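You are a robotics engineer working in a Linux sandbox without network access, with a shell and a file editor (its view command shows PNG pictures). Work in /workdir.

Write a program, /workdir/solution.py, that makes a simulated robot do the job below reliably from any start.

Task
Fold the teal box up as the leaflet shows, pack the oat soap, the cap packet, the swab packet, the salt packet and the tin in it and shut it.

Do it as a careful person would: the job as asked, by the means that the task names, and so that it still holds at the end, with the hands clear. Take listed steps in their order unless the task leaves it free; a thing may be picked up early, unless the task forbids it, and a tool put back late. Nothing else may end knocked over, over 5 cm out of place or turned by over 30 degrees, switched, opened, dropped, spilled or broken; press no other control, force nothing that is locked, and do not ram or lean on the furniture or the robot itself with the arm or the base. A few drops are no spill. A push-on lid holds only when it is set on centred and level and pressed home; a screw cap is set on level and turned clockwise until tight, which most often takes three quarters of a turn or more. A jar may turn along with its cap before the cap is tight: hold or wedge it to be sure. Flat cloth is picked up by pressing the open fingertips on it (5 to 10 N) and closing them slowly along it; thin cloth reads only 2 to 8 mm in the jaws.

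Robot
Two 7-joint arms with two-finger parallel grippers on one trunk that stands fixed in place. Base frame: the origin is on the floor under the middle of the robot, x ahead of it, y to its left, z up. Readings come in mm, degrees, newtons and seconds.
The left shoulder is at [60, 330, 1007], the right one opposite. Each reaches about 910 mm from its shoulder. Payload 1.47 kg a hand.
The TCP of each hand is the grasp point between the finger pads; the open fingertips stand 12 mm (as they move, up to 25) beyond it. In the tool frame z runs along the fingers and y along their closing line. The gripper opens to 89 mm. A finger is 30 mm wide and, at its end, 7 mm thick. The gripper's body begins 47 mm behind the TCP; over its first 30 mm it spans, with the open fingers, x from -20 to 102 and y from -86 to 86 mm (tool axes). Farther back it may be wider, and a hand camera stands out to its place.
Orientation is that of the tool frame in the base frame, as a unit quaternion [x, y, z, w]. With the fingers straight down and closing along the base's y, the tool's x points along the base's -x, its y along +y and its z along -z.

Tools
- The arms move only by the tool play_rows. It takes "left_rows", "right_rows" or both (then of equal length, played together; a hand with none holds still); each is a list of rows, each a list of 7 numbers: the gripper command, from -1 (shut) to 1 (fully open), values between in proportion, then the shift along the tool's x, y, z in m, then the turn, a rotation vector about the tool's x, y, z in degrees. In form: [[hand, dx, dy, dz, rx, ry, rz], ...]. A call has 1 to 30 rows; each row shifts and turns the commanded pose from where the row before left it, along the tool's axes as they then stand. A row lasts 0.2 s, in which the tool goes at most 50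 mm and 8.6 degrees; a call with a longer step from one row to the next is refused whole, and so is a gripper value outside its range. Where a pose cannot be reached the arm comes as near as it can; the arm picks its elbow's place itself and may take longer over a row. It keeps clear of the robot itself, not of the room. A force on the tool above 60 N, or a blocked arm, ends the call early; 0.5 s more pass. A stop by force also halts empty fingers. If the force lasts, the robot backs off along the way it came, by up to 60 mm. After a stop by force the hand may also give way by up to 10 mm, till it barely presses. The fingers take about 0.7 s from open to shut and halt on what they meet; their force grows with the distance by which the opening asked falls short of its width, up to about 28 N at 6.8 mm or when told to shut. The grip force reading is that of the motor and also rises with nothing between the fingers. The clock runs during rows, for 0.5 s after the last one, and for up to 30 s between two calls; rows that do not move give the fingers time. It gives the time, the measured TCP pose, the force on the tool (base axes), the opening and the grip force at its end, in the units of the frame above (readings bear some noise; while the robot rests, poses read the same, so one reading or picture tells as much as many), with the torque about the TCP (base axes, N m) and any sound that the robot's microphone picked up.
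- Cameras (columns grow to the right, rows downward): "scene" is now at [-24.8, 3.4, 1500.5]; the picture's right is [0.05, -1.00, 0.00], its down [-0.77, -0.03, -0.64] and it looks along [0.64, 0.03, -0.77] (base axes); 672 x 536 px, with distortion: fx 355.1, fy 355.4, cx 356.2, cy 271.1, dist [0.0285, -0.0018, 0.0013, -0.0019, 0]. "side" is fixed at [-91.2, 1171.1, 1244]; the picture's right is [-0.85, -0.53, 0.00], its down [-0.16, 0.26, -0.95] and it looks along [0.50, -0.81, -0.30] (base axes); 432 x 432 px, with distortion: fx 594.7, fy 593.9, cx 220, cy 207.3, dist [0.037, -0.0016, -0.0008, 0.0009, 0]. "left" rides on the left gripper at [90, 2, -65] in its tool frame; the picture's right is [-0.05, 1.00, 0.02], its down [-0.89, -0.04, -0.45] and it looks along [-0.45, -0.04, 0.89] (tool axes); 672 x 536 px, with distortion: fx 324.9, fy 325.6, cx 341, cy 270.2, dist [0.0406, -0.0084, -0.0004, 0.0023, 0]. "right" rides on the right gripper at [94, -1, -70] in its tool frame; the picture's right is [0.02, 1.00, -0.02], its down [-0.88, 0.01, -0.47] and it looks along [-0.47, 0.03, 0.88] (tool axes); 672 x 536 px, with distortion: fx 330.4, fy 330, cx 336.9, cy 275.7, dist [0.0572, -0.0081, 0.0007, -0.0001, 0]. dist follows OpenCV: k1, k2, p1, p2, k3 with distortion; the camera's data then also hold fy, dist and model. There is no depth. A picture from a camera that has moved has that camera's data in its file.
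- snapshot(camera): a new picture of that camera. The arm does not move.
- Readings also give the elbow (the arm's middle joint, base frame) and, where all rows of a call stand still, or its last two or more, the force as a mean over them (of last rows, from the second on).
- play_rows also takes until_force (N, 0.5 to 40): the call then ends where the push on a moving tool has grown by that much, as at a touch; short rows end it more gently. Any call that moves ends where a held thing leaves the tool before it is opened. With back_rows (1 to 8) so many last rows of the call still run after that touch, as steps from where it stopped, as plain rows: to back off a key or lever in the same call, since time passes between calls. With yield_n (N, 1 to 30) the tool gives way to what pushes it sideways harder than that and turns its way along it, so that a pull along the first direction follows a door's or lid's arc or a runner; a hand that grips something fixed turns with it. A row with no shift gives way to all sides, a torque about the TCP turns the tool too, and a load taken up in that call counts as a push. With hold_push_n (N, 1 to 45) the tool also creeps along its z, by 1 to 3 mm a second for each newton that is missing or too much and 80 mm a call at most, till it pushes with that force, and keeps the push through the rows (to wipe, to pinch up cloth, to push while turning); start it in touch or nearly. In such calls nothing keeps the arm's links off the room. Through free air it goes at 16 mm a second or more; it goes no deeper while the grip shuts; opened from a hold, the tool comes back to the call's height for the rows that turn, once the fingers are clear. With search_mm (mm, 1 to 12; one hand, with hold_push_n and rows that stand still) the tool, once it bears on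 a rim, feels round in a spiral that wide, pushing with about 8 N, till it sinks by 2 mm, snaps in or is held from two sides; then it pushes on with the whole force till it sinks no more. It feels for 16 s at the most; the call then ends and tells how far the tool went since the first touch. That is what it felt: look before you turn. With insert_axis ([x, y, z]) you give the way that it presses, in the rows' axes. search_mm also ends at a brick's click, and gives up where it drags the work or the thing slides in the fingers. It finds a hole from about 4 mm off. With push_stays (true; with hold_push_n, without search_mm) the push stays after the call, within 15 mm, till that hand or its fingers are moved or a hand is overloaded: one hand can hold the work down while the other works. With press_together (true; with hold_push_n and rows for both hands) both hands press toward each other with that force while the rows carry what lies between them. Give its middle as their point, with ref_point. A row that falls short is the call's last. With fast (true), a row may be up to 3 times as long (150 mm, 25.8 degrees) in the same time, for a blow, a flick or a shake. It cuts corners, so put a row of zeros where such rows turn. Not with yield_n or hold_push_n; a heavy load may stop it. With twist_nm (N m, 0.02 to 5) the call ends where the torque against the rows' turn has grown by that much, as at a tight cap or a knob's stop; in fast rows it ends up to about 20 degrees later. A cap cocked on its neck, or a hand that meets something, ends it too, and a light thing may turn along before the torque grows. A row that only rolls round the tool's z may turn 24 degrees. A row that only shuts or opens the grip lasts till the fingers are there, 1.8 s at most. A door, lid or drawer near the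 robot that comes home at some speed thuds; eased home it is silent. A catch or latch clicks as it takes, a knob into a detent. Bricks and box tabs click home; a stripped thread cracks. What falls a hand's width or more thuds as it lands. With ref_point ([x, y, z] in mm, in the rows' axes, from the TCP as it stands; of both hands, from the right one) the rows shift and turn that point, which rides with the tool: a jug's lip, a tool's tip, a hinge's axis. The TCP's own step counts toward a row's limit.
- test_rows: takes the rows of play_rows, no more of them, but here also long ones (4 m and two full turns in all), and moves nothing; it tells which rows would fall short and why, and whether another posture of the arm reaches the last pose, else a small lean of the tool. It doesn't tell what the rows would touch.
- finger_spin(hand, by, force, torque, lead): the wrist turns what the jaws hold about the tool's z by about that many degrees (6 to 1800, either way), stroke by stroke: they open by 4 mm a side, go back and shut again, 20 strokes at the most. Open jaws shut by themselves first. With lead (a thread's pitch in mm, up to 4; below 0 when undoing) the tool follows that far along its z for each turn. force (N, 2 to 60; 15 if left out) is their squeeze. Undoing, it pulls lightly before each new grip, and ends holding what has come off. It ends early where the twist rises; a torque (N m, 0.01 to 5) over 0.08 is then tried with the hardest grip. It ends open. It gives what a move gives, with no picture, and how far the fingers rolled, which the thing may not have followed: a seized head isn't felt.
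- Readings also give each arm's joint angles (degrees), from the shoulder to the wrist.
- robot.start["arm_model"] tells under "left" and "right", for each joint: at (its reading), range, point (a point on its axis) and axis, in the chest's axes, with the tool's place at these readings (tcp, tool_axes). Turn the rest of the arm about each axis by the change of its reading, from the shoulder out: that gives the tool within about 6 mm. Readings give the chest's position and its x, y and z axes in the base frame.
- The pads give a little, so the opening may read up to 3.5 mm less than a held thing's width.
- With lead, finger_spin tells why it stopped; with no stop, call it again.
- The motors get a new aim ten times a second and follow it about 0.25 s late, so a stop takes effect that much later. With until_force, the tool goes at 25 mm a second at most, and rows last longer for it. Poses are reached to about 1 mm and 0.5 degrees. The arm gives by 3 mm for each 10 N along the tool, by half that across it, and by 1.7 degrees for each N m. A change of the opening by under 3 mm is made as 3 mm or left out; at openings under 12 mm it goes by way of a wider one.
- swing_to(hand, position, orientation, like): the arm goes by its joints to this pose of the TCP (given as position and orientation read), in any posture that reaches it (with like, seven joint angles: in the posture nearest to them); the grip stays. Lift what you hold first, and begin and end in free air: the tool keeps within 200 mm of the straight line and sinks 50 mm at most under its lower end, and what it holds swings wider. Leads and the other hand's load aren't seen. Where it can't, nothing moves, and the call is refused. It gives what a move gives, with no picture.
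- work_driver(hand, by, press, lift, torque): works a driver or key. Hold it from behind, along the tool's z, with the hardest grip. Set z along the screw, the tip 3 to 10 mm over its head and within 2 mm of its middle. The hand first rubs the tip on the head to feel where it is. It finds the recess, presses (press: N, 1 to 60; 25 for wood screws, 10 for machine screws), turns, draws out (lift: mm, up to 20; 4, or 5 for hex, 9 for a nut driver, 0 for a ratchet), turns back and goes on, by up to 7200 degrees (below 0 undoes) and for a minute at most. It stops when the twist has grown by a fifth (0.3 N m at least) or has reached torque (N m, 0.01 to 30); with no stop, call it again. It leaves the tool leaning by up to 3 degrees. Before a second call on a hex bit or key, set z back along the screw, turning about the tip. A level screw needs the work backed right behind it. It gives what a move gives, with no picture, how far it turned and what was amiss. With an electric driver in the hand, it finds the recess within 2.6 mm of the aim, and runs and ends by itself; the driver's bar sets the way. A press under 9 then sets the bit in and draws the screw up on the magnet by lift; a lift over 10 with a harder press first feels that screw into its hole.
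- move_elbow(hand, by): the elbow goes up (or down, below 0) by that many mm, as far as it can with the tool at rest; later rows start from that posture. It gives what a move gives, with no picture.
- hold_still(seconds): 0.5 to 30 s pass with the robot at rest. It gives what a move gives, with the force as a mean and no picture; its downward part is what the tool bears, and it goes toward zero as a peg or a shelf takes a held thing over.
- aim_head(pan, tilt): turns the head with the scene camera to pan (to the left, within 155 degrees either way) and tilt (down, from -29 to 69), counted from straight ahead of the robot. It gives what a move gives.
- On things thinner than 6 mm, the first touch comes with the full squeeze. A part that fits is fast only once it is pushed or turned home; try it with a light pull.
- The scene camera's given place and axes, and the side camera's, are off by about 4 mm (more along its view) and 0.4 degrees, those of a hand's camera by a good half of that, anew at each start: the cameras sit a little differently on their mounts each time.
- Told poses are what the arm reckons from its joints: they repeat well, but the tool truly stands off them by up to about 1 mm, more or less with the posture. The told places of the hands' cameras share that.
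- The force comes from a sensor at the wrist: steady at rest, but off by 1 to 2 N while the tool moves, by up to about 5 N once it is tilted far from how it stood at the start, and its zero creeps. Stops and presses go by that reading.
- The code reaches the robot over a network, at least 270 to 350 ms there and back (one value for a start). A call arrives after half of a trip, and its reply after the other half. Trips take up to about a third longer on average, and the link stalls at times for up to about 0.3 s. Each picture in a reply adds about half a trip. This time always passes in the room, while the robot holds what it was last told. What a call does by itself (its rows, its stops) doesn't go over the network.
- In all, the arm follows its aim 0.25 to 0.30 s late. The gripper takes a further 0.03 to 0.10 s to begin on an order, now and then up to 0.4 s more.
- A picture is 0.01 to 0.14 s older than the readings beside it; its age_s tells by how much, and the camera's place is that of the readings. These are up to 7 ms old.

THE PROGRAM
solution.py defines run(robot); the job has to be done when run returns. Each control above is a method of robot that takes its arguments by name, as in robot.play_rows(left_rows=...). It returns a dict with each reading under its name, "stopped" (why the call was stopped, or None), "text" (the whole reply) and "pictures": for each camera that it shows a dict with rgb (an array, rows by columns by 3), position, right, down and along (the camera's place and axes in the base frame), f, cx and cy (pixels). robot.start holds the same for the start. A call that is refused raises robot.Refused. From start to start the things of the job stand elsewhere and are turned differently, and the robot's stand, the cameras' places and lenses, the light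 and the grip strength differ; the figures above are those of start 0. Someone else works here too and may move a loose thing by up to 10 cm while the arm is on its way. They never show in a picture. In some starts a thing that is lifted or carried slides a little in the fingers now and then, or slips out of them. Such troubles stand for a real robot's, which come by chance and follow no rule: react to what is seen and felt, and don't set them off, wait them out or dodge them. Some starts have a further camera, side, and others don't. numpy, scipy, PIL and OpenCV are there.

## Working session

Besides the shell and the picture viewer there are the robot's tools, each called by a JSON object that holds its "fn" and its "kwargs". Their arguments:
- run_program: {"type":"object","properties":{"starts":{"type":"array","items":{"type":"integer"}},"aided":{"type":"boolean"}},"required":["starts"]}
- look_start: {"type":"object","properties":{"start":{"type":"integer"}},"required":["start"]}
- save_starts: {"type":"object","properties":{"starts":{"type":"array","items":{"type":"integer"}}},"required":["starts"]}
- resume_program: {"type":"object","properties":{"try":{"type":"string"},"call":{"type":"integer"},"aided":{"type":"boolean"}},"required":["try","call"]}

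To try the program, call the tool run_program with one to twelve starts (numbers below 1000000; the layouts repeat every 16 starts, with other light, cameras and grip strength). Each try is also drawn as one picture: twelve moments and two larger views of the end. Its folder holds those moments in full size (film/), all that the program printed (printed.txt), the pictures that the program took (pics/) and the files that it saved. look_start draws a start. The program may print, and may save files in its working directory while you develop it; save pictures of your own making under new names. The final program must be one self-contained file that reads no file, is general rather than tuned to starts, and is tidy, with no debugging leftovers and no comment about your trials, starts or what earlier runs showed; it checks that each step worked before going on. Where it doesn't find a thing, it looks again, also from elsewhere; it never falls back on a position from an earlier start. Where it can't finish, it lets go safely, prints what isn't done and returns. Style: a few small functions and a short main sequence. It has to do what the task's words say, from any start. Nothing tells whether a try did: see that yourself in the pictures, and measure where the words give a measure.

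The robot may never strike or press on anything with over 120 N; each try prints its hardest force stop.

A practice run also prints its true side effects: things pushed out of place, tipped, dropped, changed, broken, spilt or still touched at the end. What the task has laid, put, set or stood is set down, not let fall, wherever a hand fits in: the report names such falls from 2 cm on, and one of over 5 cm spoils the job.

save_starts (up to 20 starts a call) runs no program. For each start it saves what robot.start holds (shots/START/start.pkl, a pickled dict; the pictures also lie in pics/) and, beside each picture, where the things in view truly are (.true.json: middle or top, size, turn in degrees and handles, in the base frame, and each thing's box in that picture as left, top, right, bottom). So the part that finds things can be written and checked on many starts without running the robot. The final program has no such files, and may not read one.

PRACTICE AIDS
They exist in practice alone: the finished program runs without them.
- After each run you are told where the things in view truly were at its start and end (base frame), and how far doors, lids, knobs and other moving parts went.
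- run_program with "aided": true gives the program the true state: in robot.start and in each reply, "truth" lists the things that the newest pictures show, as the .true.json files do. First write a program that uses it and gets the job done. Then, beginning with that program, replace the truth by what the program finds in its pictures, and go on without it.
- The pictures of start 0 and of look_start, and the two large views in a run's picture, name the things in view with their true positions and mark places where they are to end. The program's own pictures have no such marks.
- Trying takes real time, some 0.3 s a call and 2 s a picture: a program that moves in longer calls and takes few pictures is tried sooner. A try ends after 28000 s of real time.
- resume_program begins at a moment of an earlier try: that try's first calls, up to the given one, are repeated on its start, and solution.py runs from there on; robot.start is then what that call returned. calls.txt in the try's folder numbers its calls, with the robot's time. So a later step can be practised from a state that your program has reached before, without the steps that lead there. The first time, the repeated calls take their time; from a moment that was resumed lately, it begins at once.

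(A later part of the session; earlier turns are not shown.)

```bash
cd /workdir && cat src/1_core.py src/2_vision.py
```

```text
"""Fold the teal box, pack the five things in it and shut it.

Lengths are in mm, angles in degrees and forces in newtons. The box frame has its
origin in the middle of the box's floor, x pointing away from the robot and y towards
the lid. One hand pins the card while the other folds it: the "front" hand works at the
front wall's end of the blank, the "rear" hand at the lid's end.
"""
from collections import namedtuple
from contextlib import suppress
from functools import cache, partial
from itertools import product

import cv2
import numpy as np
from scipy.ndimage import maximum_filter1d
from scipy.optimize import least_squares, linear_sum_assignment
from scipy.spatial import KDTree
from scipy.spatial.transform import Rotation as Rot

TRIES = 5


class Trouble(Exception):
    """A step did not work out."""


def vec(*values):
    return np.array(values, float)


def ray(angle):
    return vec(np.cos(np.radians(angle)), np.sin(np.radians(angle)))


def bearing(v):
    return float(np.degrees(np.arctan2(v[1], v[0])))


def nearest(angle, to, period=360):
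    return to + (angle - to + period / 2) % period - period / 2


def spin(axis, angle):
    return Rot.from_rotvec(np.multiply(axis, angle), degrees=True)


def steps(start, end, size):
    return np.linspace(start, end, 2 + int(abs(end - start) / size))


def blend(keys, count):
    """Rows of numbers that lead through the keys in so many steps each."""
    return [row for a, b in zip(keys, keys[1:]) for row in np.linspace(a, b, count + 1)[1:]]


# ---------------------------------------------------------------- arms

UP = vec(0, 0, 1)
TIP = vec(0, 0, 24.3)       # middle of the shut fingers' end, in the tool frame
TOE = vec(15, 0, 24.3)      # its edge on the camera's side
HEEL = vec(-15, 0, 24.3)    # its other edge
LENS = vec(92, 0, -67)
LENS_TILT = 27
CLEAR_HEIGHT = 1000         # above everything but the leaflet
FAST, SLOW = 45, 11         # mm a row, in free air and near things

# The tool, turned by `turn`, has its point `at` on `point`; it gets there at `pace`.
Pose = namedtuple('Pose', 'point turn at gap pace', defaults=(TIP, 0, SLOW))


def tool(heading, lean=0, towards=0):
    """Fingers down, the camera on the side `heading`, the wrist leaning `towards`."""
    return spin(vec(*ray(towards + 90), 0), lean) * spin(UP, heading) * spin((1, 0, 0), 180)


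def lean_and_heading(turn):
    shaft = -turn.apply(UP)
    lean = vec(*ray(bearing(shaft) + 90), 0) * np.degrees(np.arccos(np.clip(shaft[2], -1, 1)))
    return lean, bearing((spin(lean, -1) * turn).apply((1, 0, 0)))


def finger_length(gap):
    return float(np.interp(gap, (0, 11, 22, 44, 67, 89), (24.3, 25.1, 24.9, 23.3, 19.2, 12)))


class Arm:
    """One arm, with the pose that it was last told to take."""

    def __init__(self, rig, name):
        self.rig, self.name = rig, name
        self.side = 1 if name == 'left' else -1
        self.shoulder = vec(60, 330 * self.side, 1007)
        self.gap = self.read('finger_gap')
        self.sync()

    def read(self, key):
        return self.rig.reply[f'{self.name}_{key}']

    def force(self):
        return vec(*self.read('force'))

    def where(self, at=TIP):
        return self.read('position') + Rot.from_quat(self.read('orientation')).apply(at)

    def sync(self):
        self.tcp, self.turn = vec(*self.read('position')), Rot.from_quat(self.read('orientation'))

    def stretch(self, tcp, turn):
        """Distance from the shoulder to the wrist's bending joint."""
        offset = turn.inv().apply(tcp - self.shoulder) - 247 * UP
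        return np.hypot(np.hypot(*offset[:2]) - 76, offset[2])

    def can_turn_to(self, pose):
        return abs(nearest(lean_and_heading(pose.turn)[1] - bearing(pose.point - self.shoulder) + 10 * self.side, 0)) < 160

    def resolve(self, pose):
        """TCP and turn for a pose, leaning towards the shoulder where the reach needs it."""
        axis = vec(*ray(bearing(pose.point - self.shoulder) - 90), 0)
        for lean in np.arange(0, 45, .5):
            turn = spin(axis, lean) * pose.turn
            tcp = pose.point - turn.apply(pose.at)
            if self.stretch(tcp, turn) < 637:
                break
        return tcp, turn

    def route(self, poses):
        """The poses, filled in to one (tcp, turn, gap) a row."""
        forearm = self.where(-247 * UP) - self.read('elbow')
        tcp, (lean, heading) = self.tcp, lean_and_heading(self.turn)
        heading = nearest(heading, bearing(forearm) + self.side * self.read('joint angles')[6])
        route = []
        for pose in poses:
            goal, turn = self.resolve(pose)
            to_lean, to_heading = lean_and_heading(turn)
            to_heading = nearest(to_heading, heading)
            if abs(to_heading - heading) > 40:    # go round the way that the wrist allows
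                to_heading = nearest(to_heading, bearing(goal - self.shoulder) - 10 * self.side)
            swing = np.hypot(np.linalg.norm(to_lean - lean), to_heading - heading)
            count = int(max(np.linalg.norm(goal - tcp) / pose.pace, swing / 7.2)) + 1
            for f in np.arange(1, count + 1) / count:
                turn = spin(lean + f * (to_lean - lean), 1) * tool(heading + f * (to_heading - heading))
                route.append((tcp + f * (goal - tcp), turn, pose.gap))
            tcp, lean, heading = goal, to_lean, to_heading
        return route

    def row(self, tcp, turn, gap):
        shift = self.turn.inv().apply(tcp - self.tcp) / 1000
        roll = (self.turn.inv() * turn).as_rotvec(degrees=True)
        self.tcp, self.turn, self.gap = tcp, turn, gap
        return [float(v) for v in (np.clip(gap / 44.4 - 1, -1, 1), *shift, *roll)]

    def moved(self, shift=0, **changes):
        """The present pose, shifted."""
        return Pose(self.tcp + shift, self.turn, 0 * UP, self.gap)._replace(**changes)

    def follow(self, *poses, **options):
        return self.rig.follow({self: poses}, **options)

    def feel_to(self, pose):
        """Go to a pose gently; nothing ought to be in the way."""
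        if self.follow(pose, until_force=5):
            raise Trouble('the fingers met something on their way')

    def give(self, force):
        """How far the arm yields to a force on the tool."""
        out = self.tcp - self.shoulder
        span, axes = np.hypot(*out[:2]), spin(UP, bearing(out))
        compliance = vec((550, 0, .48 * span), (0, 1.65 * span, 0), (.48 * span, 0, 1.13 * span))
        return axes.apply(compliance @ axes.inv().apply(force) / 1000)

    def bear(self, force, dwell=0):
        """Shift the aim by as much as brings the force on the tool to this one."""
        self.follow(self.moved(-self.give(force - self.force()), pace=3.5), dwell=dwell)

    def press(self, newtons):
        """Bear down on what is under the fingers."""
        for _ in range(4):
            self.bear(newtons * UP)
            if self.force()[2] > .8 * newtons:
                return
        raise Trouble('the fingers found nothing to press on')

    def rise(self, height):
        """Ease off whatever the fingers press on, then go straight up to a height."""
        rise = height - self.where()[2]
        if rise > 20:
            eased = self.give(1.2 * self.force()) * (np.linalg.norm(self.force()) > 5)
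            self.follow(self.moved(eased, pace=6), self.moved(eased + 10 * UP), self.moved(eased + rise * UP, pace=FAST))

    def settle(self, pose):
        """Go to a pose in free air by the joints, with the elbow up."""
        tcp, turn = self.resolve(pose)
        out = bearing(tcp - self.shoulder)
        roll = nearest(lean_and_heading(turn)[1] - out, -10 * self.side)
        self.rig.reply = self.rig.robot.swing_to(
            hand=self.name, position=tcp.tolist(), orientation=turn.as_quat().tolist(),
            like=[-self.side * out, 0, 0, 115, 0, 65, self.side * roll])
        self.rig.wait()
        self.sync()

    def park(self):
        rest = Pose(vec(330, 560 * self.side, 1050), tool(0))
        if np.linalg.norm(self.where() - rest.point) > 5:
            self.settle(rest)


class Rig:
    """The robot, with its latest readings."""

    def __init__(self, robot):
        self.robot = robot
        self.wait()
        self.arms = self.left, self.right = Arm(self, 'left'), Arm(self, 'right')
        self.clicks = 0
        self.camera_errors = {name: np.zeros(7) for name in ('left', 'right', 'scene')}

    def wait(self, seconds=.5):
        self.reply = self.robot.hold_still(seconds=seconds)

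    def follow(self, plans, dwell=0, **options):
        """Lead arms through their poses together. Tells whether a wanted touch ended it."""
        routes = {arm: arm.route(poses) for arm, poses in plans.items()}
        count = max(map(len, routes.values())) + int(dwell * 5)
        for first in range(0, count, 30):
            part = range(first, min(count, first + 30))
            rows = {f'{arm.name}_rows': [arm.row(*route[min(i, len(route) - 1)]) for i in part]
                    for arm, route in routes.items()}
            self.reply = self.robot.play_rows(**rows, **options)
            self.clicks += self.reply['text'].count('click')
            stop = self.reply['stopped']
            if stop or 'out of reach' in self.reply['text']:
                short = max(np.linalg.norm(arm.tcp - arm.read('position')) for arm in routes)
                for arm in self.arms if stop else routes:
                    arm.sync()
                if stop and 'until_force' in options:
                    return True
                if stop or short > 8:
                    raise Trouble(stop or 'a pose is out of reach')
        return False

    def withdraw(self):
        """Let go of the card and take both hands aside, the higher one first."""
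        for arm in sorted(self.arms, key=lambda arm: -arm.tcp[2]):
            if arm.where()[2] < CLEAR_HEIGHT - 100:
                arm.follow(arm.moved(arm.give(arm.force()), pace=6))
                arm.follow(arm.moved(gap=max(arm.gap, 16)), dwell=.6)
            arm.rise(CLEAR_HEIGHT)
            arm.park()

    def look(self, camera):
        picture = self.robot.snapshot(camera=camera)['pictures'][camera]
        return View(picture, self.camera_errors[camera])


# ---------------------------------------------------------------- cameras


class Frame(namedtuple('Frame', 'origin yaw flip', defaults=(0, 1))):
    """A level frame; with flip -1 its y axis is mirrored."""

    @property
    def axes(self):
        return spin(UP, self.yaw).as_matrix() * (1, self.flip, 1)

    def world(self, points):
        return self.origin + np.asarray(points, float) @ self.axes.T

    def local(self, points):
        return (points - self.origin) @ self.axes

    def moved(self, shift, turn=0):
        return Frame(self.world(shift), self.yaw + self.flip * turn, self.flip)

    def pose(self, point, turn, at=TIP, gap=0, pace=SLOW):
        mirror = (1, self.flip, 1)
        return Pose(self.world(point), Rot.from_matrix(self.axes @ turn.as_matrix() * mirror), at * mirror, gap, pace)

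    def grid(self, xs, ys):
        return self.world(np.stack(np.meshgrid(xs, ys, 0, indexing='ij'), -1)[:, :, 0])


class View:
    """A picture, and its camera corrected by an error: shift, turn and zoom."""

    def __init__(self, picture, error):
        self.picture, self.error = picture, error
        self.rgb = cv2.GaussianBlur(picture['rgb'].astype(np.float32), (0, 0), .7)
        red, green, blue = cv2.split(self.rgb + 1)
        self.tint = np.dstack([red - blue, 2 * green - red - blue]) / (red + green + blue)[..., None]

    def lines(self):
        """The edges in the picture, as vectors of their strength and twice their direction."""
        light = np.log(self.rgb + 20)
        runs = cv2.Sobel(light, -1, 0, 1) - 1j * cv2.Sobel(light, -1, 1, 0)
        strength = np.linalg.norm(runs, axis=2) + 1e-6
        lines = np.pad(((runs ** 2).sum(2) * np.tanh(2 * strength) / strength ** 2)[4:-4, 4:-4], 4)
        return np.dstack([lines.real, lines.imag])

    def edges(self):
        return np.linalg.norm(self.lines(), axis=2)

    def project(self, points):
        camera = self.picture
        axes = spin(self.error[3:6], 1).as_matrix() @ vec(camera['right'], camera['down'], camera['along'])
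        seen = (points - camera['position']) @ axes.T + self.error[:3]
        flat = seen[..., :2] / np.maximum(seen[..., 2:], 1)
        k1, k2, p1, p2, _ = camera['dist']
        square = np.minimum((flat ** 2).sum(-1, keepdims=True), 3)
        scale = 1 + self.error[6] + k1 * square + k2 * square ** 2 + 2 * np.clip(flat, -2, 2) @ vec([p2], [p1])
        return (flat * scale + square * (p2, p1)) * (camera['f'], camera['fy']) + (camera['cx'], camera['cy'])

    def sample(self, image, points):
        return pick(image, self.project(points))

    def along(self, lines, points, runs):
        """How strongly the lines at these points run in these directions."""
        run = np.angle((self.project(points + runs) - self.project(points)) @ (1, 1j))
        return (self.sample(lines, points) @ (1, 1j) / np.exp(2j * run)).real

    def cover(self, faces):
        """The part of the picture that these faces take up."""
        mask = np.zeros(self.rgb.shape[:2], np.float32)
        for face in faces:
            cv2.fillPoly(mask, [np.int32(np.clip(self.project(face), -5000, 5000) * 16)], 1, shift=4)
        return mask


def pick(image, pixels):
    return cv2.remap(image, np.float32(np.clip(pixels, -9, 9999)), None, cv2.INTER_LINEAR,
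                     borderMode=cv2.BORDER_REPLICATE)


def rim(faces, spacing):
    """Points along the faces' edges, and the edges' directions there."""
    edges = [(a, b - a) for face in faces for a, b in zip(face, np.roll(face, -1, 0))]
    marks = [(a + f * run, run / np.linalg.norm(run)) for a, run in edges
             for f in steps(0, 1, spacing / np.linalg.norm(run))[1:-1]]
    return np.swapaxes(marks, 0, 1)


def match(plan, cell, faces, yaws, border):
    """Per cell of a top view: how well the faces stand out there, and at which yaw."""
    half = int((np.linalg.norm(np.vstack(faces), axis=1).max() + border) / cell) + 1
    scores = []
    for yaw in yaws:
        inside = np.zeros((2 * half + 1,) * 2, np.uint8)
        for face in faces:
            corners = spin(UP, yaw).apply(face)[:, 1::-1] / cell + half
            cv2.fillPoly(inside, [np.int32(corners * 16)], 1, shift=4)
        around = (cv2.distanceTransform(1 - inside, cv2.DIST_L2, 3) * cell <= border) - inside
        scores.append(cv2.filter2D(plan, -1, inside / inside.sum() - around / around.sum()))
    return np.max(scores, 0), np.asarray(yaws)[np.argmax(scores, 0)]


def best(scores):
    return np.unravel_index(np.argmax(scores), np.shape(scores))


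def trace(view, image, frame, faces, reach):
    """Points of the faces' silhouette, its normals, and where the image falls off along them."""
    points, runs = rim(faces, 4)
    pixels = view.project(frame.world(points))
    normals = (view.project(frame.world(points + runs)) - pixels) @ vec((0, 1), (-1, 0))
    normals /= np.linalg.norm(normals, axis=1, keepdims=True) + 1e-9
    offsets = np.arange(-reach - 2, reach + 2.1, .25)
    cover = pick(view.cover(map(frame.world, faces)), pixels[:, None] + normals[:, None] * vec([-2.5], [2.5]))
    facing = cover[:, 0] - cover[:, 1]
    normals *= np.sign(facing)[:, None]
    profile = pick(image, pixels[:, None] + normals[:, None] * offsets[:, None])
    falls = profile[:, :-12] - profile[:, 12:] + profile[:, 4:-8] - profile[:, 8:-4]
    found = offsets[6:-6][falls.argmax(1)]
    good = (abs(facing) > .9) & (abs(found) < reach) & np.all((pixels > 4) & (pixels < vec(*image.shape[::-1]) - 5), 1)
    good &= falls.max(1) > .3 * np.percentile(image, 99.5)
    return points[good], normals[good], (pixels + found[:, None] * normals)[good]


def misfits(views, traces, frame):
    return np.concatenate([((view.project(frame.world(points)) - found) * normals).sum(1)
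                           for view, (points, normals, found) in zip(views, traces)])


def align(views, images, frame, faces, errors=(), find_height=False):
    """The frame in which the faces fit the views, and how many rim points agree.

    The camera errors that are given are adjusted along with it.
    """
    def apply(guess):
        for error, share in zip(errors, guess[4:].reshape(-1, 7)):
            error[:] = share * (2.5, 2.5, 2.5, .25, .25, .25, .007)
        return frame.moved(guess[:3] * (1, 1, find_height), guess[3])

    def residuals(guess):
        return np.r_[np.arctan(misfits(views, traces, apply(guess))), .05 * guess[:4], 2 * guess[4:]]

    guess = np.zeros(4 + 7 * len(errors))
    for reach in 16, 8, 4, 2.5:
        traces = [trace(view, image, frame, faces, reach) for view, image in zip(views, images)]
        guess = least_squares(residuals, np.r_[0, 0, 0, 0, guess[4:]], method='lm', ftol=1e-5).x
        frame = apply(guess)
    return frame, int((abs(misfits(views, traces, frame)) < 1.5).sum())
```

```bash
cd /workdir && cat src/3_box.py src/4_table.py
```

```text
# ---------------------------------------------------------------- the box

CARD = 1.6
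DESK_HEIGHT = 750           # only where the search begins
Panel = namedtuple('Panel', 'parent hinge out length corners')


def panel(parent, hinge, out, *profile):
    """A panel of the flat blank; its profile is (depth, from, to) from the hinge outward."""
    frame = Frame(vec(*hinge, 0), out)
    corners = [(depth, start, 0) for depth, start, _ in profile] + [(depth, end, 0) for depth, _, end in profile[::-1]]
    return Panel(parent, frame.origin, out, profile[-1][0], frame.world(corners))


def mirrored(right, parent):
    return Panel(parent, right.hinge * (-1, 1, 1), 180 - right.out, right.length, right.corners * (-1, 1, 1))


PANELS = {
    'floor': panel(None, (0, -88.3), 90, (0, -83.4, 83.4), (174.3, -83.4, 83.4)),
    'far side': panel('floor', (83.4, 0), 0, (0, -85.8, 83.6), (53.1, -85.8, 83.6)),
    'far front ear': panel('far side', (83.4, -85.8), -90, (0, 1, 52.4), (38, 1, 52.4), (58.5, 1, 42)),
    'far back ear': panel('far side', (83.4, 83.6), 90, (0, -52.4, -1), (38, -52.4, -1), (58.5, -42, -1)),
    'front wall': panel('floor', (0, -88.3), -90, (0, -83.4, 83.4), (54, -83.4, 83.4)),
    'wall top': panel('front wall', (0, -142.3), -90, (0, -80.3, 80.3), (4.9, -80.3, 80.3)),
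    'inner wall': panel('wall top', (0, -147.2), -90, (0, -80.3, 80.3), (51.5, -78, 78)),
    'back wall': panel('floor', (0, 86), 90, (0, -83.4, 83.4), (54.1, -83.4, 83.4)),
    'lid': panel('back wall', (0, 140.1), 90, (0, -80.3, 80.3), (166.7, -80.3, 80.3)),
    'far wing': panel('lid', (80.3, 0), 0, (0, 146, 301.5), (10, 148, 298), (19, 153, 295), (30, 167, 291),
                      (46.2, 197, 285.5)),
    'flap': panel('lid', (0, 306.8), 90, (0, -75, 75), (46.2, -64, 64)),
}
PANELS.update({name.replace('far', 'near'): mirrored(far, far.parent.replace('far', 'near'))
               for name, far in PANELS.items() if 'far' in name})


def creases(name):
    """The panels whose creases lie between a panel and the floor."""
    return [] if name == 'floor' else [name, *creases(PANELS[name].parent)]


def box_faces(angles, names=PANELS):
    """The corners of the panels, with the creases at these angles."""
    faces = []
    for name in names:
        face = PANELS[name].corners
        for hinged in creases(name):
            part = PANELS[hinged]
            face = part.hinge + spin(vec(*ray(part.out - 90), 0), angles.get(hinged, 0)).apply(face - part.hinge)
        faces.append(face)
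    return faces


def tealness(view):
    teal = view.rgb @ np.float32((-1, .6, .4))
    return np.clip(teal + 15, 0, None) / (np.percentile(teal, 99) + 16)


def find_box(view, frame, angles):
    """The rough place of the box, anywhere on the table, from a single view."""
    grid = Frame(frame.origin * UP).grid(np.arange(100, 1100, 6), np.arange(-700, 700, 6))
    for _ in range(2):    # what stands up looks different once the box has moved
        lens = view.picture['position'] - frame.origin
        faces = [frame.world(face) - frame.origin for face in box_faces(angles)]
        shadows = [lens + (face - lens) * lens[2] / (lens[2] - face[:, 2:]) for face in faces]
        scores, turns = match(view.sample(tealness(view), grid), 6, shadows, range(-180, 180, 3), 25)
        spot = best(scores)
        frame = Frame(grid[spot], nearest(frame.yaw + turns[spot], 0), frame.flip)
    if scores[spot] < .35:
        raise Trouble('the box is not in view')
    return frame


def likeness(view, shapes):
    """For each list of faces: how well the view shows their edges, with teal inside."""
    lines, scores = cv2.GaussianBlur(view.lines(), (0, 0), 1.2), []
    for faces in shapes:
        inside = view.sample(view.rgb, rim([.85 * face + .15 * face.mean(0) for face in faces], 5)[:1])
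        scores.append(view.along(lines, *rim(faces, 3)[:, None]).mean() - np.mean(inside @ (1, -.7, 0) > 15))
    return vec(*scores)


def overflow(views, faces):
    """The teal just outside the faces' silhouette, as a share of that just inside."""
    outer = inner = 1
    for view in views:
        cover, teal = view.cover(faces), tealness(view) > .6
        beyond, within = (cv2.distanceTransform(np.uint8(cover == side), cv2.DIST_L2, 3)[teal] for side in (0, 1))
        outer, inner = outer + np.sum((3 < beyond) & (beyond < 12)), inner + np.sum((0 < within) & (within < 9))
    return outer / inner


class Box:
    """The box on the table: its frame, the angles of its creases and the hands' roles."""

    def __init__(self, rig, site, frame):
        self.rig, self.site, self.frame = rig, site, frame
        self.rear, self.front = rig.arms[::frame.flip]
        self.angles, self.overfold = dict.fromkeys(PANELS, 0), dict.fromkeys(PANELS, 0)
        self.packed = {}    # the things in it, in its own frame
        self.misfit = .2    # how far the views may differ from this model

    def pose(self, *details, **more):
        return self.frame.pose(*details, **more)

    def locate(self, leeway=np.inf, slack=0):
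        """Fit the frame to what the cameras show now."""
        cameras = [arm.name for arm in self.rig.arms if self.frame.local(arm.where(LENS))[2] > 75]
        views, faces = [*map(self.rig.look, ['scene', *cameras])], box_faces(self.angles)
        frame, agreeing = align(views, [*map(tealness, views)], self.frame, faces)
        if (overflow(views, [*map(frame.world, faces)]) > self.misfit + slack
                or agreeing < 120 or np.linalg.norm(frame.origin - self.frame.origin) > leeway):
            raise Trouble('the box is not as expected')
        self.frame = frame
        return views

    def overlook(self, slack=0):
        """Locate the box with both hands looking in from above its ends."""
        for arm in self.front, self.rear:
            with suppress(self.rig.robot.Refused):
                self.stand_by(arm, 0, 215)
        return self.locate(slack=slack)

    def search(self, name):
        """After a mishap, find the box anew, and the angles of the panel that was in work."""
        self.rig.withdraw()
        self.misfit += .07
        self.frame = find_box(self.rig.look('scene'), self.frame, self.angles)
        views = self.overlook(np.inf)
        for hinged in creases(name if name in PANELS else 'back wall')[::-1]:
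            self.measure(hinged, views)
        self.locate(slack=.15)

    def measure(self, name, views):
        """The angle of a panel's crease that fits the views best."""
        moving = [other for other in PANELS if other == name or name in creases(other) and self.angles[other] > -10]
        angles = np.arange(-30, 109, 1.5)
        shapes = [[*map(self.frame.world, box_faces({**self.angles, name: angle}, moving))] for angle in angles]
        self.angles[name] = angles[np.argmax(sum(likeness(view, shapes) for view in views))]
        return self.angles[name]

    def check(self, arm, name, wanted, slack=10):
        """Look at a fold from two heights; if it is short, the next try folds it further."""
        views = []
        for height in 110, 170:
            self.lift(arm, height)
            views.append(self.rig.look(arm.name))
        if 'side' in PANELS[name].parent:    # an ear pulls its side outward
            self.measure(PANELS[name].parent, views)
        lack = wanted - self.measure(name, views)
        if lack > slack:
            self.overfold[name] += 5 * (lack < 30)
            raise Trouble(f'the {name} sprang back too far')

    def lift(self, arm, height=110):
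        arm.rise(self.frame.origin[2] + height)

    def stand_by(self, arm, heading=None, distance=330):
        """Take a hand back to its own end of the box."""
        end = 1 if arm is self.rear else -1
        rest = self.pose((0, 75 + distance * end, 240), tool(90 * end if heading is None else heading))
        if self.frame.local(arm.where())[2] < 200:
            self.lift(arm, 130)
            arm.follow(arm.moved(rest.point - arm.where(), pace=FAST))
        arm.settle(rest)

    def visit(self, arm, pose, height=110):
        """Come down to a pose from above."""
        self.lift(arm, height)
        arm.follow(*[pose._replace(point=vec(*pose.point[:2], self.frame.origin[2] + level), pace=FAST)
                     for level in (height, height - 30)])
        arm.feel_to(pose)

    def pin(self, arm, x, y, lean=28):
        """Hold the card down with shut fingers, leaning away from the other hand."""
        away = 90 if arm is self.rear else -90
        self.visit(arm, self.pose((x, y, 8), tool(away, lean, away), TOE))
        arm.press(32)
        self.locate(10)


# ---------------------------------------------------------------- the table and the things

LEAFLET = vec((0, 214, 0), (0, -214, 0), (154, -214, 261), (154, 214, 261))
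THING_HEIGHT = 19

# A thing's usual size, its tint and how far the light may shift that.
Kind = namedtuple('Kind', 'length width tint spread')
KINDS = {
    'cap packet': Kind(50, 50, (.11, -.12), .13),
    'tin': Kind(45, 45, (.38, -.08), .22),
    'swab packet': Kind(76, 34, (.035, .005), .11),
    'oat soap': Kind(63, 43, (.24, .12), .15),
    'salt packet': Kind(56, 40, (-.015, -.16), .13),
}


def find_table(scene, close_views, blank):
    """A frame on the table's near edge, and how far the table goes to either side."""
    lines = [view.lines() * (cv2.dilate(tealness(view), np.ones((7, 7))) < .5)[..., None]
             for view in (scene, *close_views)]
    finds = []
    for yaw in np.arange(-16, 16, .25):
        frame = Frame((blank.origin[2] - CARD / 2) * UP, yaw)
        depths = np.arange(210, frame.local(blank.world((0, 75, 0)))[0] - 20)
        grid = frame.grid(depths, np.arange(-560, 560, 10))
        seen = [view.along(image, grid, frame.axes[:, 1]).mean(1) for view, image in zip((scene, *close_views), lines)]
        scores = seen[0] * (np.mean(seen[1:], 0).clip(0) + .03)
        finds.append((scores.max(), frame.moved((depths[scores.argmax()], 0, 0))))
    table, edges = max(finds, key=lambda find: find[0])[1], np.linalg.norm(lines[0], axis=2)
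    sides = []
    for across in np.arange(-400, -860, -2), np.arange(400, 860, 2):
        lines = np.percentile(scene.sample(edges, table.grid(np.arange(20, 500, 10), across)), 25, 0)
        sides.append(across[np.argmax(lines > .3 * lines.max() + .7 * np.median(lines[:50]))])
    return table, sides


def find_leaflet(view, table):
    edges, points = cv2.GaussianBlur(view.edges(), (0, 0), 1), rim([LEAFLET], 25)[0]
    places = table.grid(np.arange(260, 520, 5), np.arange(-400, 400, 5)).reshape(-1, 1, 3)
    yaws = np.arange(-30, 31, 1.5)
    turn, place = best([view.sample(edges, places + spin(UP, yaw).apply(points)).mean(1) for yaw in yaws])
    return Frame(places[place, 0], yaws[turn])


Thing = namedtuple('Thing', 'score name frame length width')


def footprint(thing):
    if thing.name == 'tin':
        return vec(*[(*ray(angle), 0) for angle in range(0, 360, 45)]) * thing.width / 2
    return vec((1, 1, 0), (-1, 1, 0), (-1, -1, 0), (1, -1, 0)) * (thing.length / 2, thing.width / 2, 0)


def spot_thing(view, name, centre, radius):
    """Where four edges of the thing's size close round its colour, near a point of the table."""
    kind, span, finds = KINDS[name], np.arange(-radius, radius), []
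    light = np.log(view.rgb + 20)

    def mean(image, length, width):
        return cv2.blur(image, (int(width) | 1, int(length) | 1))

    for yaw in range(-90, 90, 3):
        grid = Frame(centre, yaw).grid(span, span)
        pixels = view.project(grid + THING_HEIGHT * UP)
        slopes = [np.linalg.norm(slope, axis=2) for slope in np.gradient(pick(light, pixels), axis=(0, 1))]
        straight = .4 if name == 'tin' else .85
        ends = mean(np.tanh(15 * slopes[0]), 0, straight * kind.width)
        sides = mean(np.tanh(15 * slopes[1]), straight * kind.length, 0)
        tint = mean(pick(view.tint, pixels), .7 * kind.length, .7 * kind.width)
        fullness = np.clip(tint @ kind.tint / np.dot(kind.tint, kind.tint), .6, 1.1)    # bright light pales it
        colour = np.exp(-((tint - fullness[..., None] * kind.tint) ** 2).sum(2) / kind.spread ** 2)
        for scale in np.arange(.9, 1.11, .034):
            long, wide = (round(scale * size / 2) for size in kind[:2])
            scores = colour * (np.roll(ends, long, 0) * np.roll(ends, -long, 0)
                               * np.roll(sides, wide, 1) * np.roll(sides, -wide, 1)) ** .25
            spot = best(scores)
            finds.append(Thing(scores[spot], name, Frame(grid[spot], yaw), scale * kind.length, scale * kind.width))
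    return max(finds, key=lambda thing: thing.score)


def find_things(view, grid, hidden):
    """Rough places of the things: printed blobs on a 3 mm grid over the table, told apart by tint."""
    pixels = view.project(grid + THING_HEIGHT / 2 * UP)
    free = pick(cv2.dilate(np.maximum(hidden, tealness(view) > .5), np.ones((3, 3))), pixels) < .1
    plan = pick(view.rgb, pixels)
    tints = cv2.GaussianBlur(pick(view.tint, pixels), (0, 0), 2)
    plan[~free] = np.median(plan[free], 0)
    change = np.log((plan + 20) / (cv2.medianBlur(np.uint8(plan), 51) + 20.))
    odd = np.tanh(9 * np.linalg.norm(change - .8 * change.mean(2, keepdims=True), axis=2)) * free
    printed = cv2.GaussianBlur(pick(view.edges(), pixels) * free, (0, 0), 5)
    places, costs = [], []
    for _ in range(10):
        blobs = cv2.GaussianBlur(odd, (0, 0), 5, borderType=cv2.BORDER_CONSTANT) * printed ** .7
        spot = best(blobs)
        places.append(grid[spot])
        costs.append([np.linalg.norm(tints[spot] - kind.tint) / kind.spread - 2 * np.log(blobs[spot] + .01)
                      for kind in KINDS.values()])
        odd[np.linalg.norm(grid - grid[spot], axis=2) < 42] = 0
    return dict(zip(KINDS, vec(*places)[linear_sum_assignment(np.transpose(costs))[1]]))
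```

```bash
cd /workdir && cat src/5_fold.py
```

```text
# ---------------------------------------------------------------- folding

def slope(out, angle):
    """The direction of a panel that points `out` when flat, folded up by an angle."""
    return vec(*ray(out) * ray(angle)[0], ray(angle)[1])


def between(start, goal):
    return [start._replace(origin=start.origin + f * (goal.origin - start.origin),
                           yaw=start.yaw + f * (goal.yaw - start.yaw)) for f in np.linspace(0, 1, 15)]


def draw_near(box, name, slack=7):
    """Drag the box to the station by a side that stands."""
    def grip(frame, gap=0):
        return frame.pose((84.5 * np.sign(PANELS[name].hinge[0]), 30, 30), tool(90), gap=gap)

    arm, station, ends = box.front, box.site.station, vec((0, -150, 0), (0, 310, 0))
    box.overlook()
    for _ in range(4):
        if np.all(abs(station.local(box.frame.world(ends)) - ends) < vec(1, 3, 1) * slack):
            return
        box.stand_by(box.rear)
        box.visit(arm, grip(box.frame, 36))
        arm.follow(grip(box.frame), dwell=1)
        arm.follow(*map(grip, between(box.frame, station)))
        arm.follow(grip(station, 36), dwell=.6)
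        box.frame = station
        box.overlook()
    raise Trouble('the box does not follow the hand')


def look_over(box, _):
    """See that the box has not strayed from the station, if it has a side to be dragged by."""
    side = max(('far side', 'near side'), key=box.angles.get)
    if box.angles[side] > 70 and box.angles['lid'] < 20:
        draw_near(box, side, 18)
    else:
        box.overlook()


def side_on(out, corner):
    """The turn that offers a panel the narrow side of the fingers above this corner."""
    return tool(out if corner is HEEL else out + 180, 3, out + 180)


def catch_edge(arm, outward):
    """Slide the fingers along the table until they push against the card's edge."""
    arm.follow(arm.moved(-5 * UP, pace=3))
    for _ in range(2):
        if arm.force()[2] < 2.5:
            arm.follow(arm.moved(-arm.give(4 * UP) - .5 * UP, pace=3))
    down = 4.5 if arm.force()[2] >= 2.5 else 0    # no table lies under an overhanging edge
    for _ in range(8):
        arm.bear(9.5 * outward + down * UP)
        if arm.force() @ outward - arm.force()[2] > 7.5 - down:
            return
    raise Trouble('the fingers did not catch the edge of the card')


def prise(box, arm, hinge, out, length, corner):
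    """Rub a flat panel up by its edge: first a little, which gives a better hold, then far."""
    def rub(a):
        along, across = (box.frame.axes @ slope(out, a + quarter) for quarter in (0, 90))
        push = np.interp(a, (25, 66), (10, 7)) * along - across
        return arm.moved(pivot + length * along - arm.give(push) - arm.tcp)

    def beside(a, clear=14):
        return box.pose(hinge + (length + clear) * slope(out, a), side_on(out, corner), corner)

    box.visit(arm, beside(3, 9))
    outward = box.frame.axes @ slope(out, 0)
    for angle in 17, 66:
        catch_edge(arm, outward)
        pivot = arm.tcp + arm.give(arm.force()) - length * outward
        hinge = hinge + ((arm.where(corner) - box.frame.world(hinge)) @ outward - length) * slope(out, 0)
        arm.follow(*map(rub, (0, 3, *steps(7, angle, 7))), dwell=.6)
        arm.follow(*map(beside, steps(angle, 8, 25)), beside(3, 5))


def push_over(box, arm, hinge, out, length, corner, angle, dwell):
    """Fold a half raised panel on from outside, far enough to make up for its springing back."""
    def pose(a, clear=0):
        reach = length * slope(out, a) - 14 * UP if a <= 90 else (length - 14) * slope(out, a) + 1.5 * UP
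        return box.pose(hinge + reach + clear * slope(out, 0), side_on(out, corner), corner)

    arm.follow(pose(22, 16), *map(pose, steps(22, angle, 8)), dwell=dwell)
    arm.follow(*map(pose, steps(angle, .43 * angle, 12)))


# Where the card is pinned, where along the crease it is prised and pushed, how far, and where it is to rest.
FOLDS = {
    'near side': ((52, 55), 50, -20, 158, 90),
    'far side': ((-52, 55), 50, -20, 158, 90),
    'far wing': ((-55, 236), 242, 279, 166, 97),
    'near wing': ((50, 236), 242, 279, 166, 97),
    'flap': ((0, 228), 0, 0, 94, 50),
}


def fold_up(box, name):
    part, (pinned, prised, pushed, angle, rest) = PANELS[name], FOLDS[name]
    worker, helper, end = (box.front, box.rear, -1) if 'side' in name else (box.rear, box.front, 1)
    corner, dwell = (HEEL, 1) if name == 'flap' else (TOE, 4.5)
    box.stand_by(worker, {0: -125 * end, 90: 90, 180: 0}[part.out])
    box.pin(helper, *pinned)
    if box.angles[name] < 22:
        prise(box, worker, part.hinge + (0, prised, 0), part.out, part.length, corner)
        box.angles[name] = 32
        box.locate(15, np.inf)
    else:
        box.visit(worker, box.pose(part.hinge + (0, pushed, 8) + 68 * slope(part.out, 0), side_on(part.out, corner), corner))
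    push_over(box, worker, part.hinge + (0, pushed, 0), part.out, part.length, corner, angle + box.overfold[name], dwell)
    box.angles.update({ear: -20 for ear in PANELS if PANELS[ear].parent == name})    # the floor bends them back
    box.check(worker, name, rest)


def touch_up(box, name):
    if box.measure(name, box.overlook()) < FOLDS[name][-1] - 9:
        fold_up(box, name)


def fold_in(box, name):
    """Sweep an ear inward, low and near its tip so that its side wall stays up."""
    def pose(a, clear=0):
        along, inward = ray(a)
        reach = (side * (.6 - 43 * inward + 8 * np.clip(4 * along, -1, 1) + clear), end * (43 * along + 15), 9)
        return box.pose(part.hinge + reach, tool(part.out))

    part = PANELS[name]
    side, end = np.sign(part.hinge[:2])
    worker, helper = (box.rear, box.front)[::int(end)]
    if helper.force()[2] < 15:
        box.stand_by(worker)
        box.pin(helper, 0, -45 * end, 22)
    angle = 155 + 3 * end + box.overfold[name]
    box.visit(worker, pose(0, 52))
    worker.follow(*map(pose, steps(0, angle, 12)), dwell=2.4)
    worker.follow(*map(pose, steps(angle, 55, 15)), box.pose((0, 155 * end, 60), tool(part.out), pace=25))
    box.check(worker, name, 87, 12)


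def square_up(box, name):
    """Stand a side upright again after its ears have pulled it outward."""
    away, upright = (box.pose((x * np.sign(PANELS[name].hinge[0]), 40, 30), tool(90, 15, 90)) for x in (135, 92))
    if box.front.force()[2] < 15:
        box.pin(box.front, 0, -45, 22)
    box.visit(box.rear, away)
    box.rear.follow(upright, dwell=.4)
    box.rear.follow(away)
    box.check(box.rear, name, 90, 7)


def over_front(box, way):
    """Poses over the front panels, from (y, z, lean) of the fingers' leading edge."""
    return [box.pose((0, y, z), tool(-90, lean, -90), HEEL, pace=7) for y, z, lean in way]


def pin_for_front(box):
    if box.rear.force()[2] < 15:
        box.stand_by(box.front)
        box.pin(box.rear, 0, 55, 25)


def wedge_up(box, name):
    """Prise the inner wall up, then get under it and drive the front wall up with it."""
    wedge = (-210, 13, 24), (-172, 13, 24), (-161, 34, 28), (-138, 60, 28), (-108, 73, 28), (-81, 74, 25), (-66, 71, 15)
    pin_for_front(box)
    if sum(map(box.angles.get, creases(name))) < 20:
        prise(box, box.front, vec(0, -146, 0), -90, 51.5, HEEL)
    else:
        box.visit(box.front, *over_front(box, wedge[:1]))
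    box.front.follow(*over_front(box, wedge), dwell=1)
    box.front.follow(*over_front(box, [(-90, 85, 20), (-160, 80, 20)]))
    box.angles.update({'wall top': 0, name: 29})
    box.check(box.front, 'front wall', 44, 15)


def crease(box, name):
    """Press on the ridge, and towards the ears, until the narrow top of the double wall lies over."""
    way = (-145, 56, 20), (-128, 57, 20), (-103, 67, 20), (-80, 67, 15), (-76, 60.5, 2)
    arm = box.front
    pin_for_front(box)
    box.visit(arm, *over_front(box, [(-160, 60, 20)]))
    arm.follow(*over_front(box, way))
    for newtons in 9, 12, 22, 28:
        arm.bear(newtons * box.frame.axes @ (0, -.42, 1), dwell=.4)
    for _ in range(8):
        ridge = arm.where()[2]
        arm.bear(36 * box.frame.axes @ (0, -.3, 1), dwell=4)
        if arm.where()[2] > ridge - .25:
            break
    if not 51 < box.frame.local(arm.where())[2] < 56.5:
        raise Trouble(f'the {name} did not give way')
    box.angles.update({name: 52, 'inner wall': 25})
    box.check(arm, 'front wall', 50, 15)


def roll_over(box, name):
    """Close the open jaws over the double wall, which rolls the inner wall down, and press its tabs home."""
    def pose(wall, depth, lean, gap):
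        point = PANELS['front wall'].hinge + (54 - depth) * slope(-90, wall) + slope(-90, wall - 90)
        return box.pose(point, tool(0, lean, -90), vec(0, max(gap, 6) / 2, finger_length(gap)), gap)

    def press_home(*forces):
        for newtons in forces:
            if not box.rig.clicks:
                arm.bear(newtons * UP, dwell=2)

    way = (30, 0, 40, 80), (55, 12, 45, 80), (88, 12, 45, 80), (89, 14, 45, 55), (90, 34, 45, 52), \
        (90, 38, 35, 40), (90, 38, 17, 28), (90, 42, 6, 16), (90, 44, 0, 16)
    arm = box.front
    pin_for_front(box)
    box.visit(arm, pose(*way[0]), 130)
    arm.follow(*[pose(*row) for row in blend(way, 5)])
    for _ in range(8):
        if arm.read('finger_gap') > 7:    # the tabs scrape over the floor
            arm.follow(pose(90, 44, 0, 0), dwell=2.4)
    press_home(20, 30, 36, 40)
    arm.follow(arm.moved(arm.give(arm.force()), pace=4))
    arm.follow(arm.moved(gap=24), dwell=.6)
    box.angles.update({'wall top': 90, name: 90})
    box.check(arm, 'front wall', 90)
    box.visit(arm, box.pose((0, -86, 60), tool(-90)))
    press_home(15, 25, 35, 40, 40, 40)
    if not box.rig.clicks:
        raise Trouble('the tabs did not click home')


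def hold_ridge(box, newtons):
    box.visit(box.front, box.pose((0, -135, 72), tool(-90, 30, -90)))
    box.front.feel_to(box.pose((0, -91, 60), tool(-90, 30, -90)))
    box.front.press(newtons)
    box.locate(8)


def behind_lid(box, way):
    """Poses behind the lid, from (angle, distance, lean) about the back wall's crease."""
    return [box.pose(PANELS['back wall'].hinge + distance * slope(90, angle), tool(90, lean, 90), HEEL, pace=14)
            for angle, distance, lean in way]


UNDER_LID = (32, 300, 28), (8, 270, 28), (7, 205, 28), (25, 185, 40), (50, 170, 50), (75, 160, 40)


def swing_up(box, name):
    """Crease the back wall by swinging the lid on its near wing, then push it upright."""
    def grip(angle, gap=0, up=0):
        swing = spin((1, 0, 0), angle)
        return box.pose(PANELS['back wall'].hinge + swing.apply((-78.5, 129, 18 + up)),
                        swing * spin((0, 1, 0), 6) * tool(90, 24, 90), gap=gap)

    arm, start = box.rear, max(box.angles[name], 0)
    box.stand_by(arm)
    hold_ridge(box, 15)
    box.visit(arm, grip(start, 36), 110 + 3 * start)
    arm.follow(grip(start), dwell=1)
    arm.follow(*map(grip, steps(start, 70, 4)), dwell=2)
    arm.follow(*map(grip, steps(70, 27, 4)))
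    arm.follow(grip(27, 36), dwell=1)
    arm.follow(grip(27, 36, 50), *behind_lid(box, [(50, 270, 10), *UNDER_LID, (97, 160, 20)]), dwell=3)
    arm.follow(*behind_lid(box, [(70, 170, 40), (45, 190, 45), (22, 215, 35), (22, 290, 30)]))
    box.angles[name] = 32
    if box.measure(name, box.overlook(np.inf)) < 20:
        raise Trouble(f'the {name} sprang back too far')


def on_lid(angle, along, inside, wall=90):
    """A point by the lid, which has swung by an angle from lying flat."""
    return PANELS['back wall'].hinge + 54 * slope(90, wall) + along * slope(90, angle) + inside * slope(90, angle + 90)


def shut(box, name):
    """Push the lid over, steer its flap in behind the front wall, and press it down."""
    def push(angle, along, lean):
        return box.pose(on_lid(angle, along, -1), tool(90, lean, 90), HEEL, pace=8)

    def steer(angle, flap, wall=90):
        return box.pose(on_lid(angle, *((166.7, 0) + 32 * ray(flap) + ray(flap - 90)), wall), tool(-90, 8, -90), HEEL)

    def back_stop(y, z):
        return box.pose((0, y, z), tool(90, 5, 90), HEEL, pace=20)

    rear, front = box.rear, box.front
    box.stand_by(rear)
    hold_ridge(box, 10)
    rear.follow(*behind_lid(box, [*UNDER_LID, (90, 160, 25)]),
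                *[push(a, 97 + a / 10, 25) for a in steps(90, 149, 4)])
    front.follow(front.moved(front.give(1.3 * front.force()), pace=6), box.pose((0, -160, 75), tool(-90, 30, -90)),
                 box.pose((0, -160, 160), tool(-90, 8, -90), pace=25), *[steer(150, a) for a in steps(20, 76, 10)])
    rear.follow(box.pose((0, 30, 125), tool(90, 25, 90), HEEL, pace=20), back_stop(108, 100), back_stop(108, 44),
                back_stop(89, 44)._replace(pace=5))
    way = (150, 76, 90), (152, 90, 88), (156, 100, 88), (162, 100, 88), (167, 98, 88)
    front.follow(*[steer(*row) for row in blend(way, 5)])
    rear.follow(back_stop(98, 44), back_stop(98, 95), *[push(a, 100, 10) for a in steps(158, 167, 3)])
    front.follow(front.moved(box.frame.axes @ (0, -60, 10)))
    rear.follow(*[push(a, 102, np.interp(a, (167, 178), (10, 0))) for a in steps(167, 181, 2)], dwell=3)
    rear.follow(rear.moved(30 * UP, pace=4))
    box.lift(rear, 200)
    box.angles.update(dict.fromkeys(PANELS, 90))
    if box.measure(name, box.overlook()) < 84:
        raise Trouble(f'the {name} sprang open again')
```

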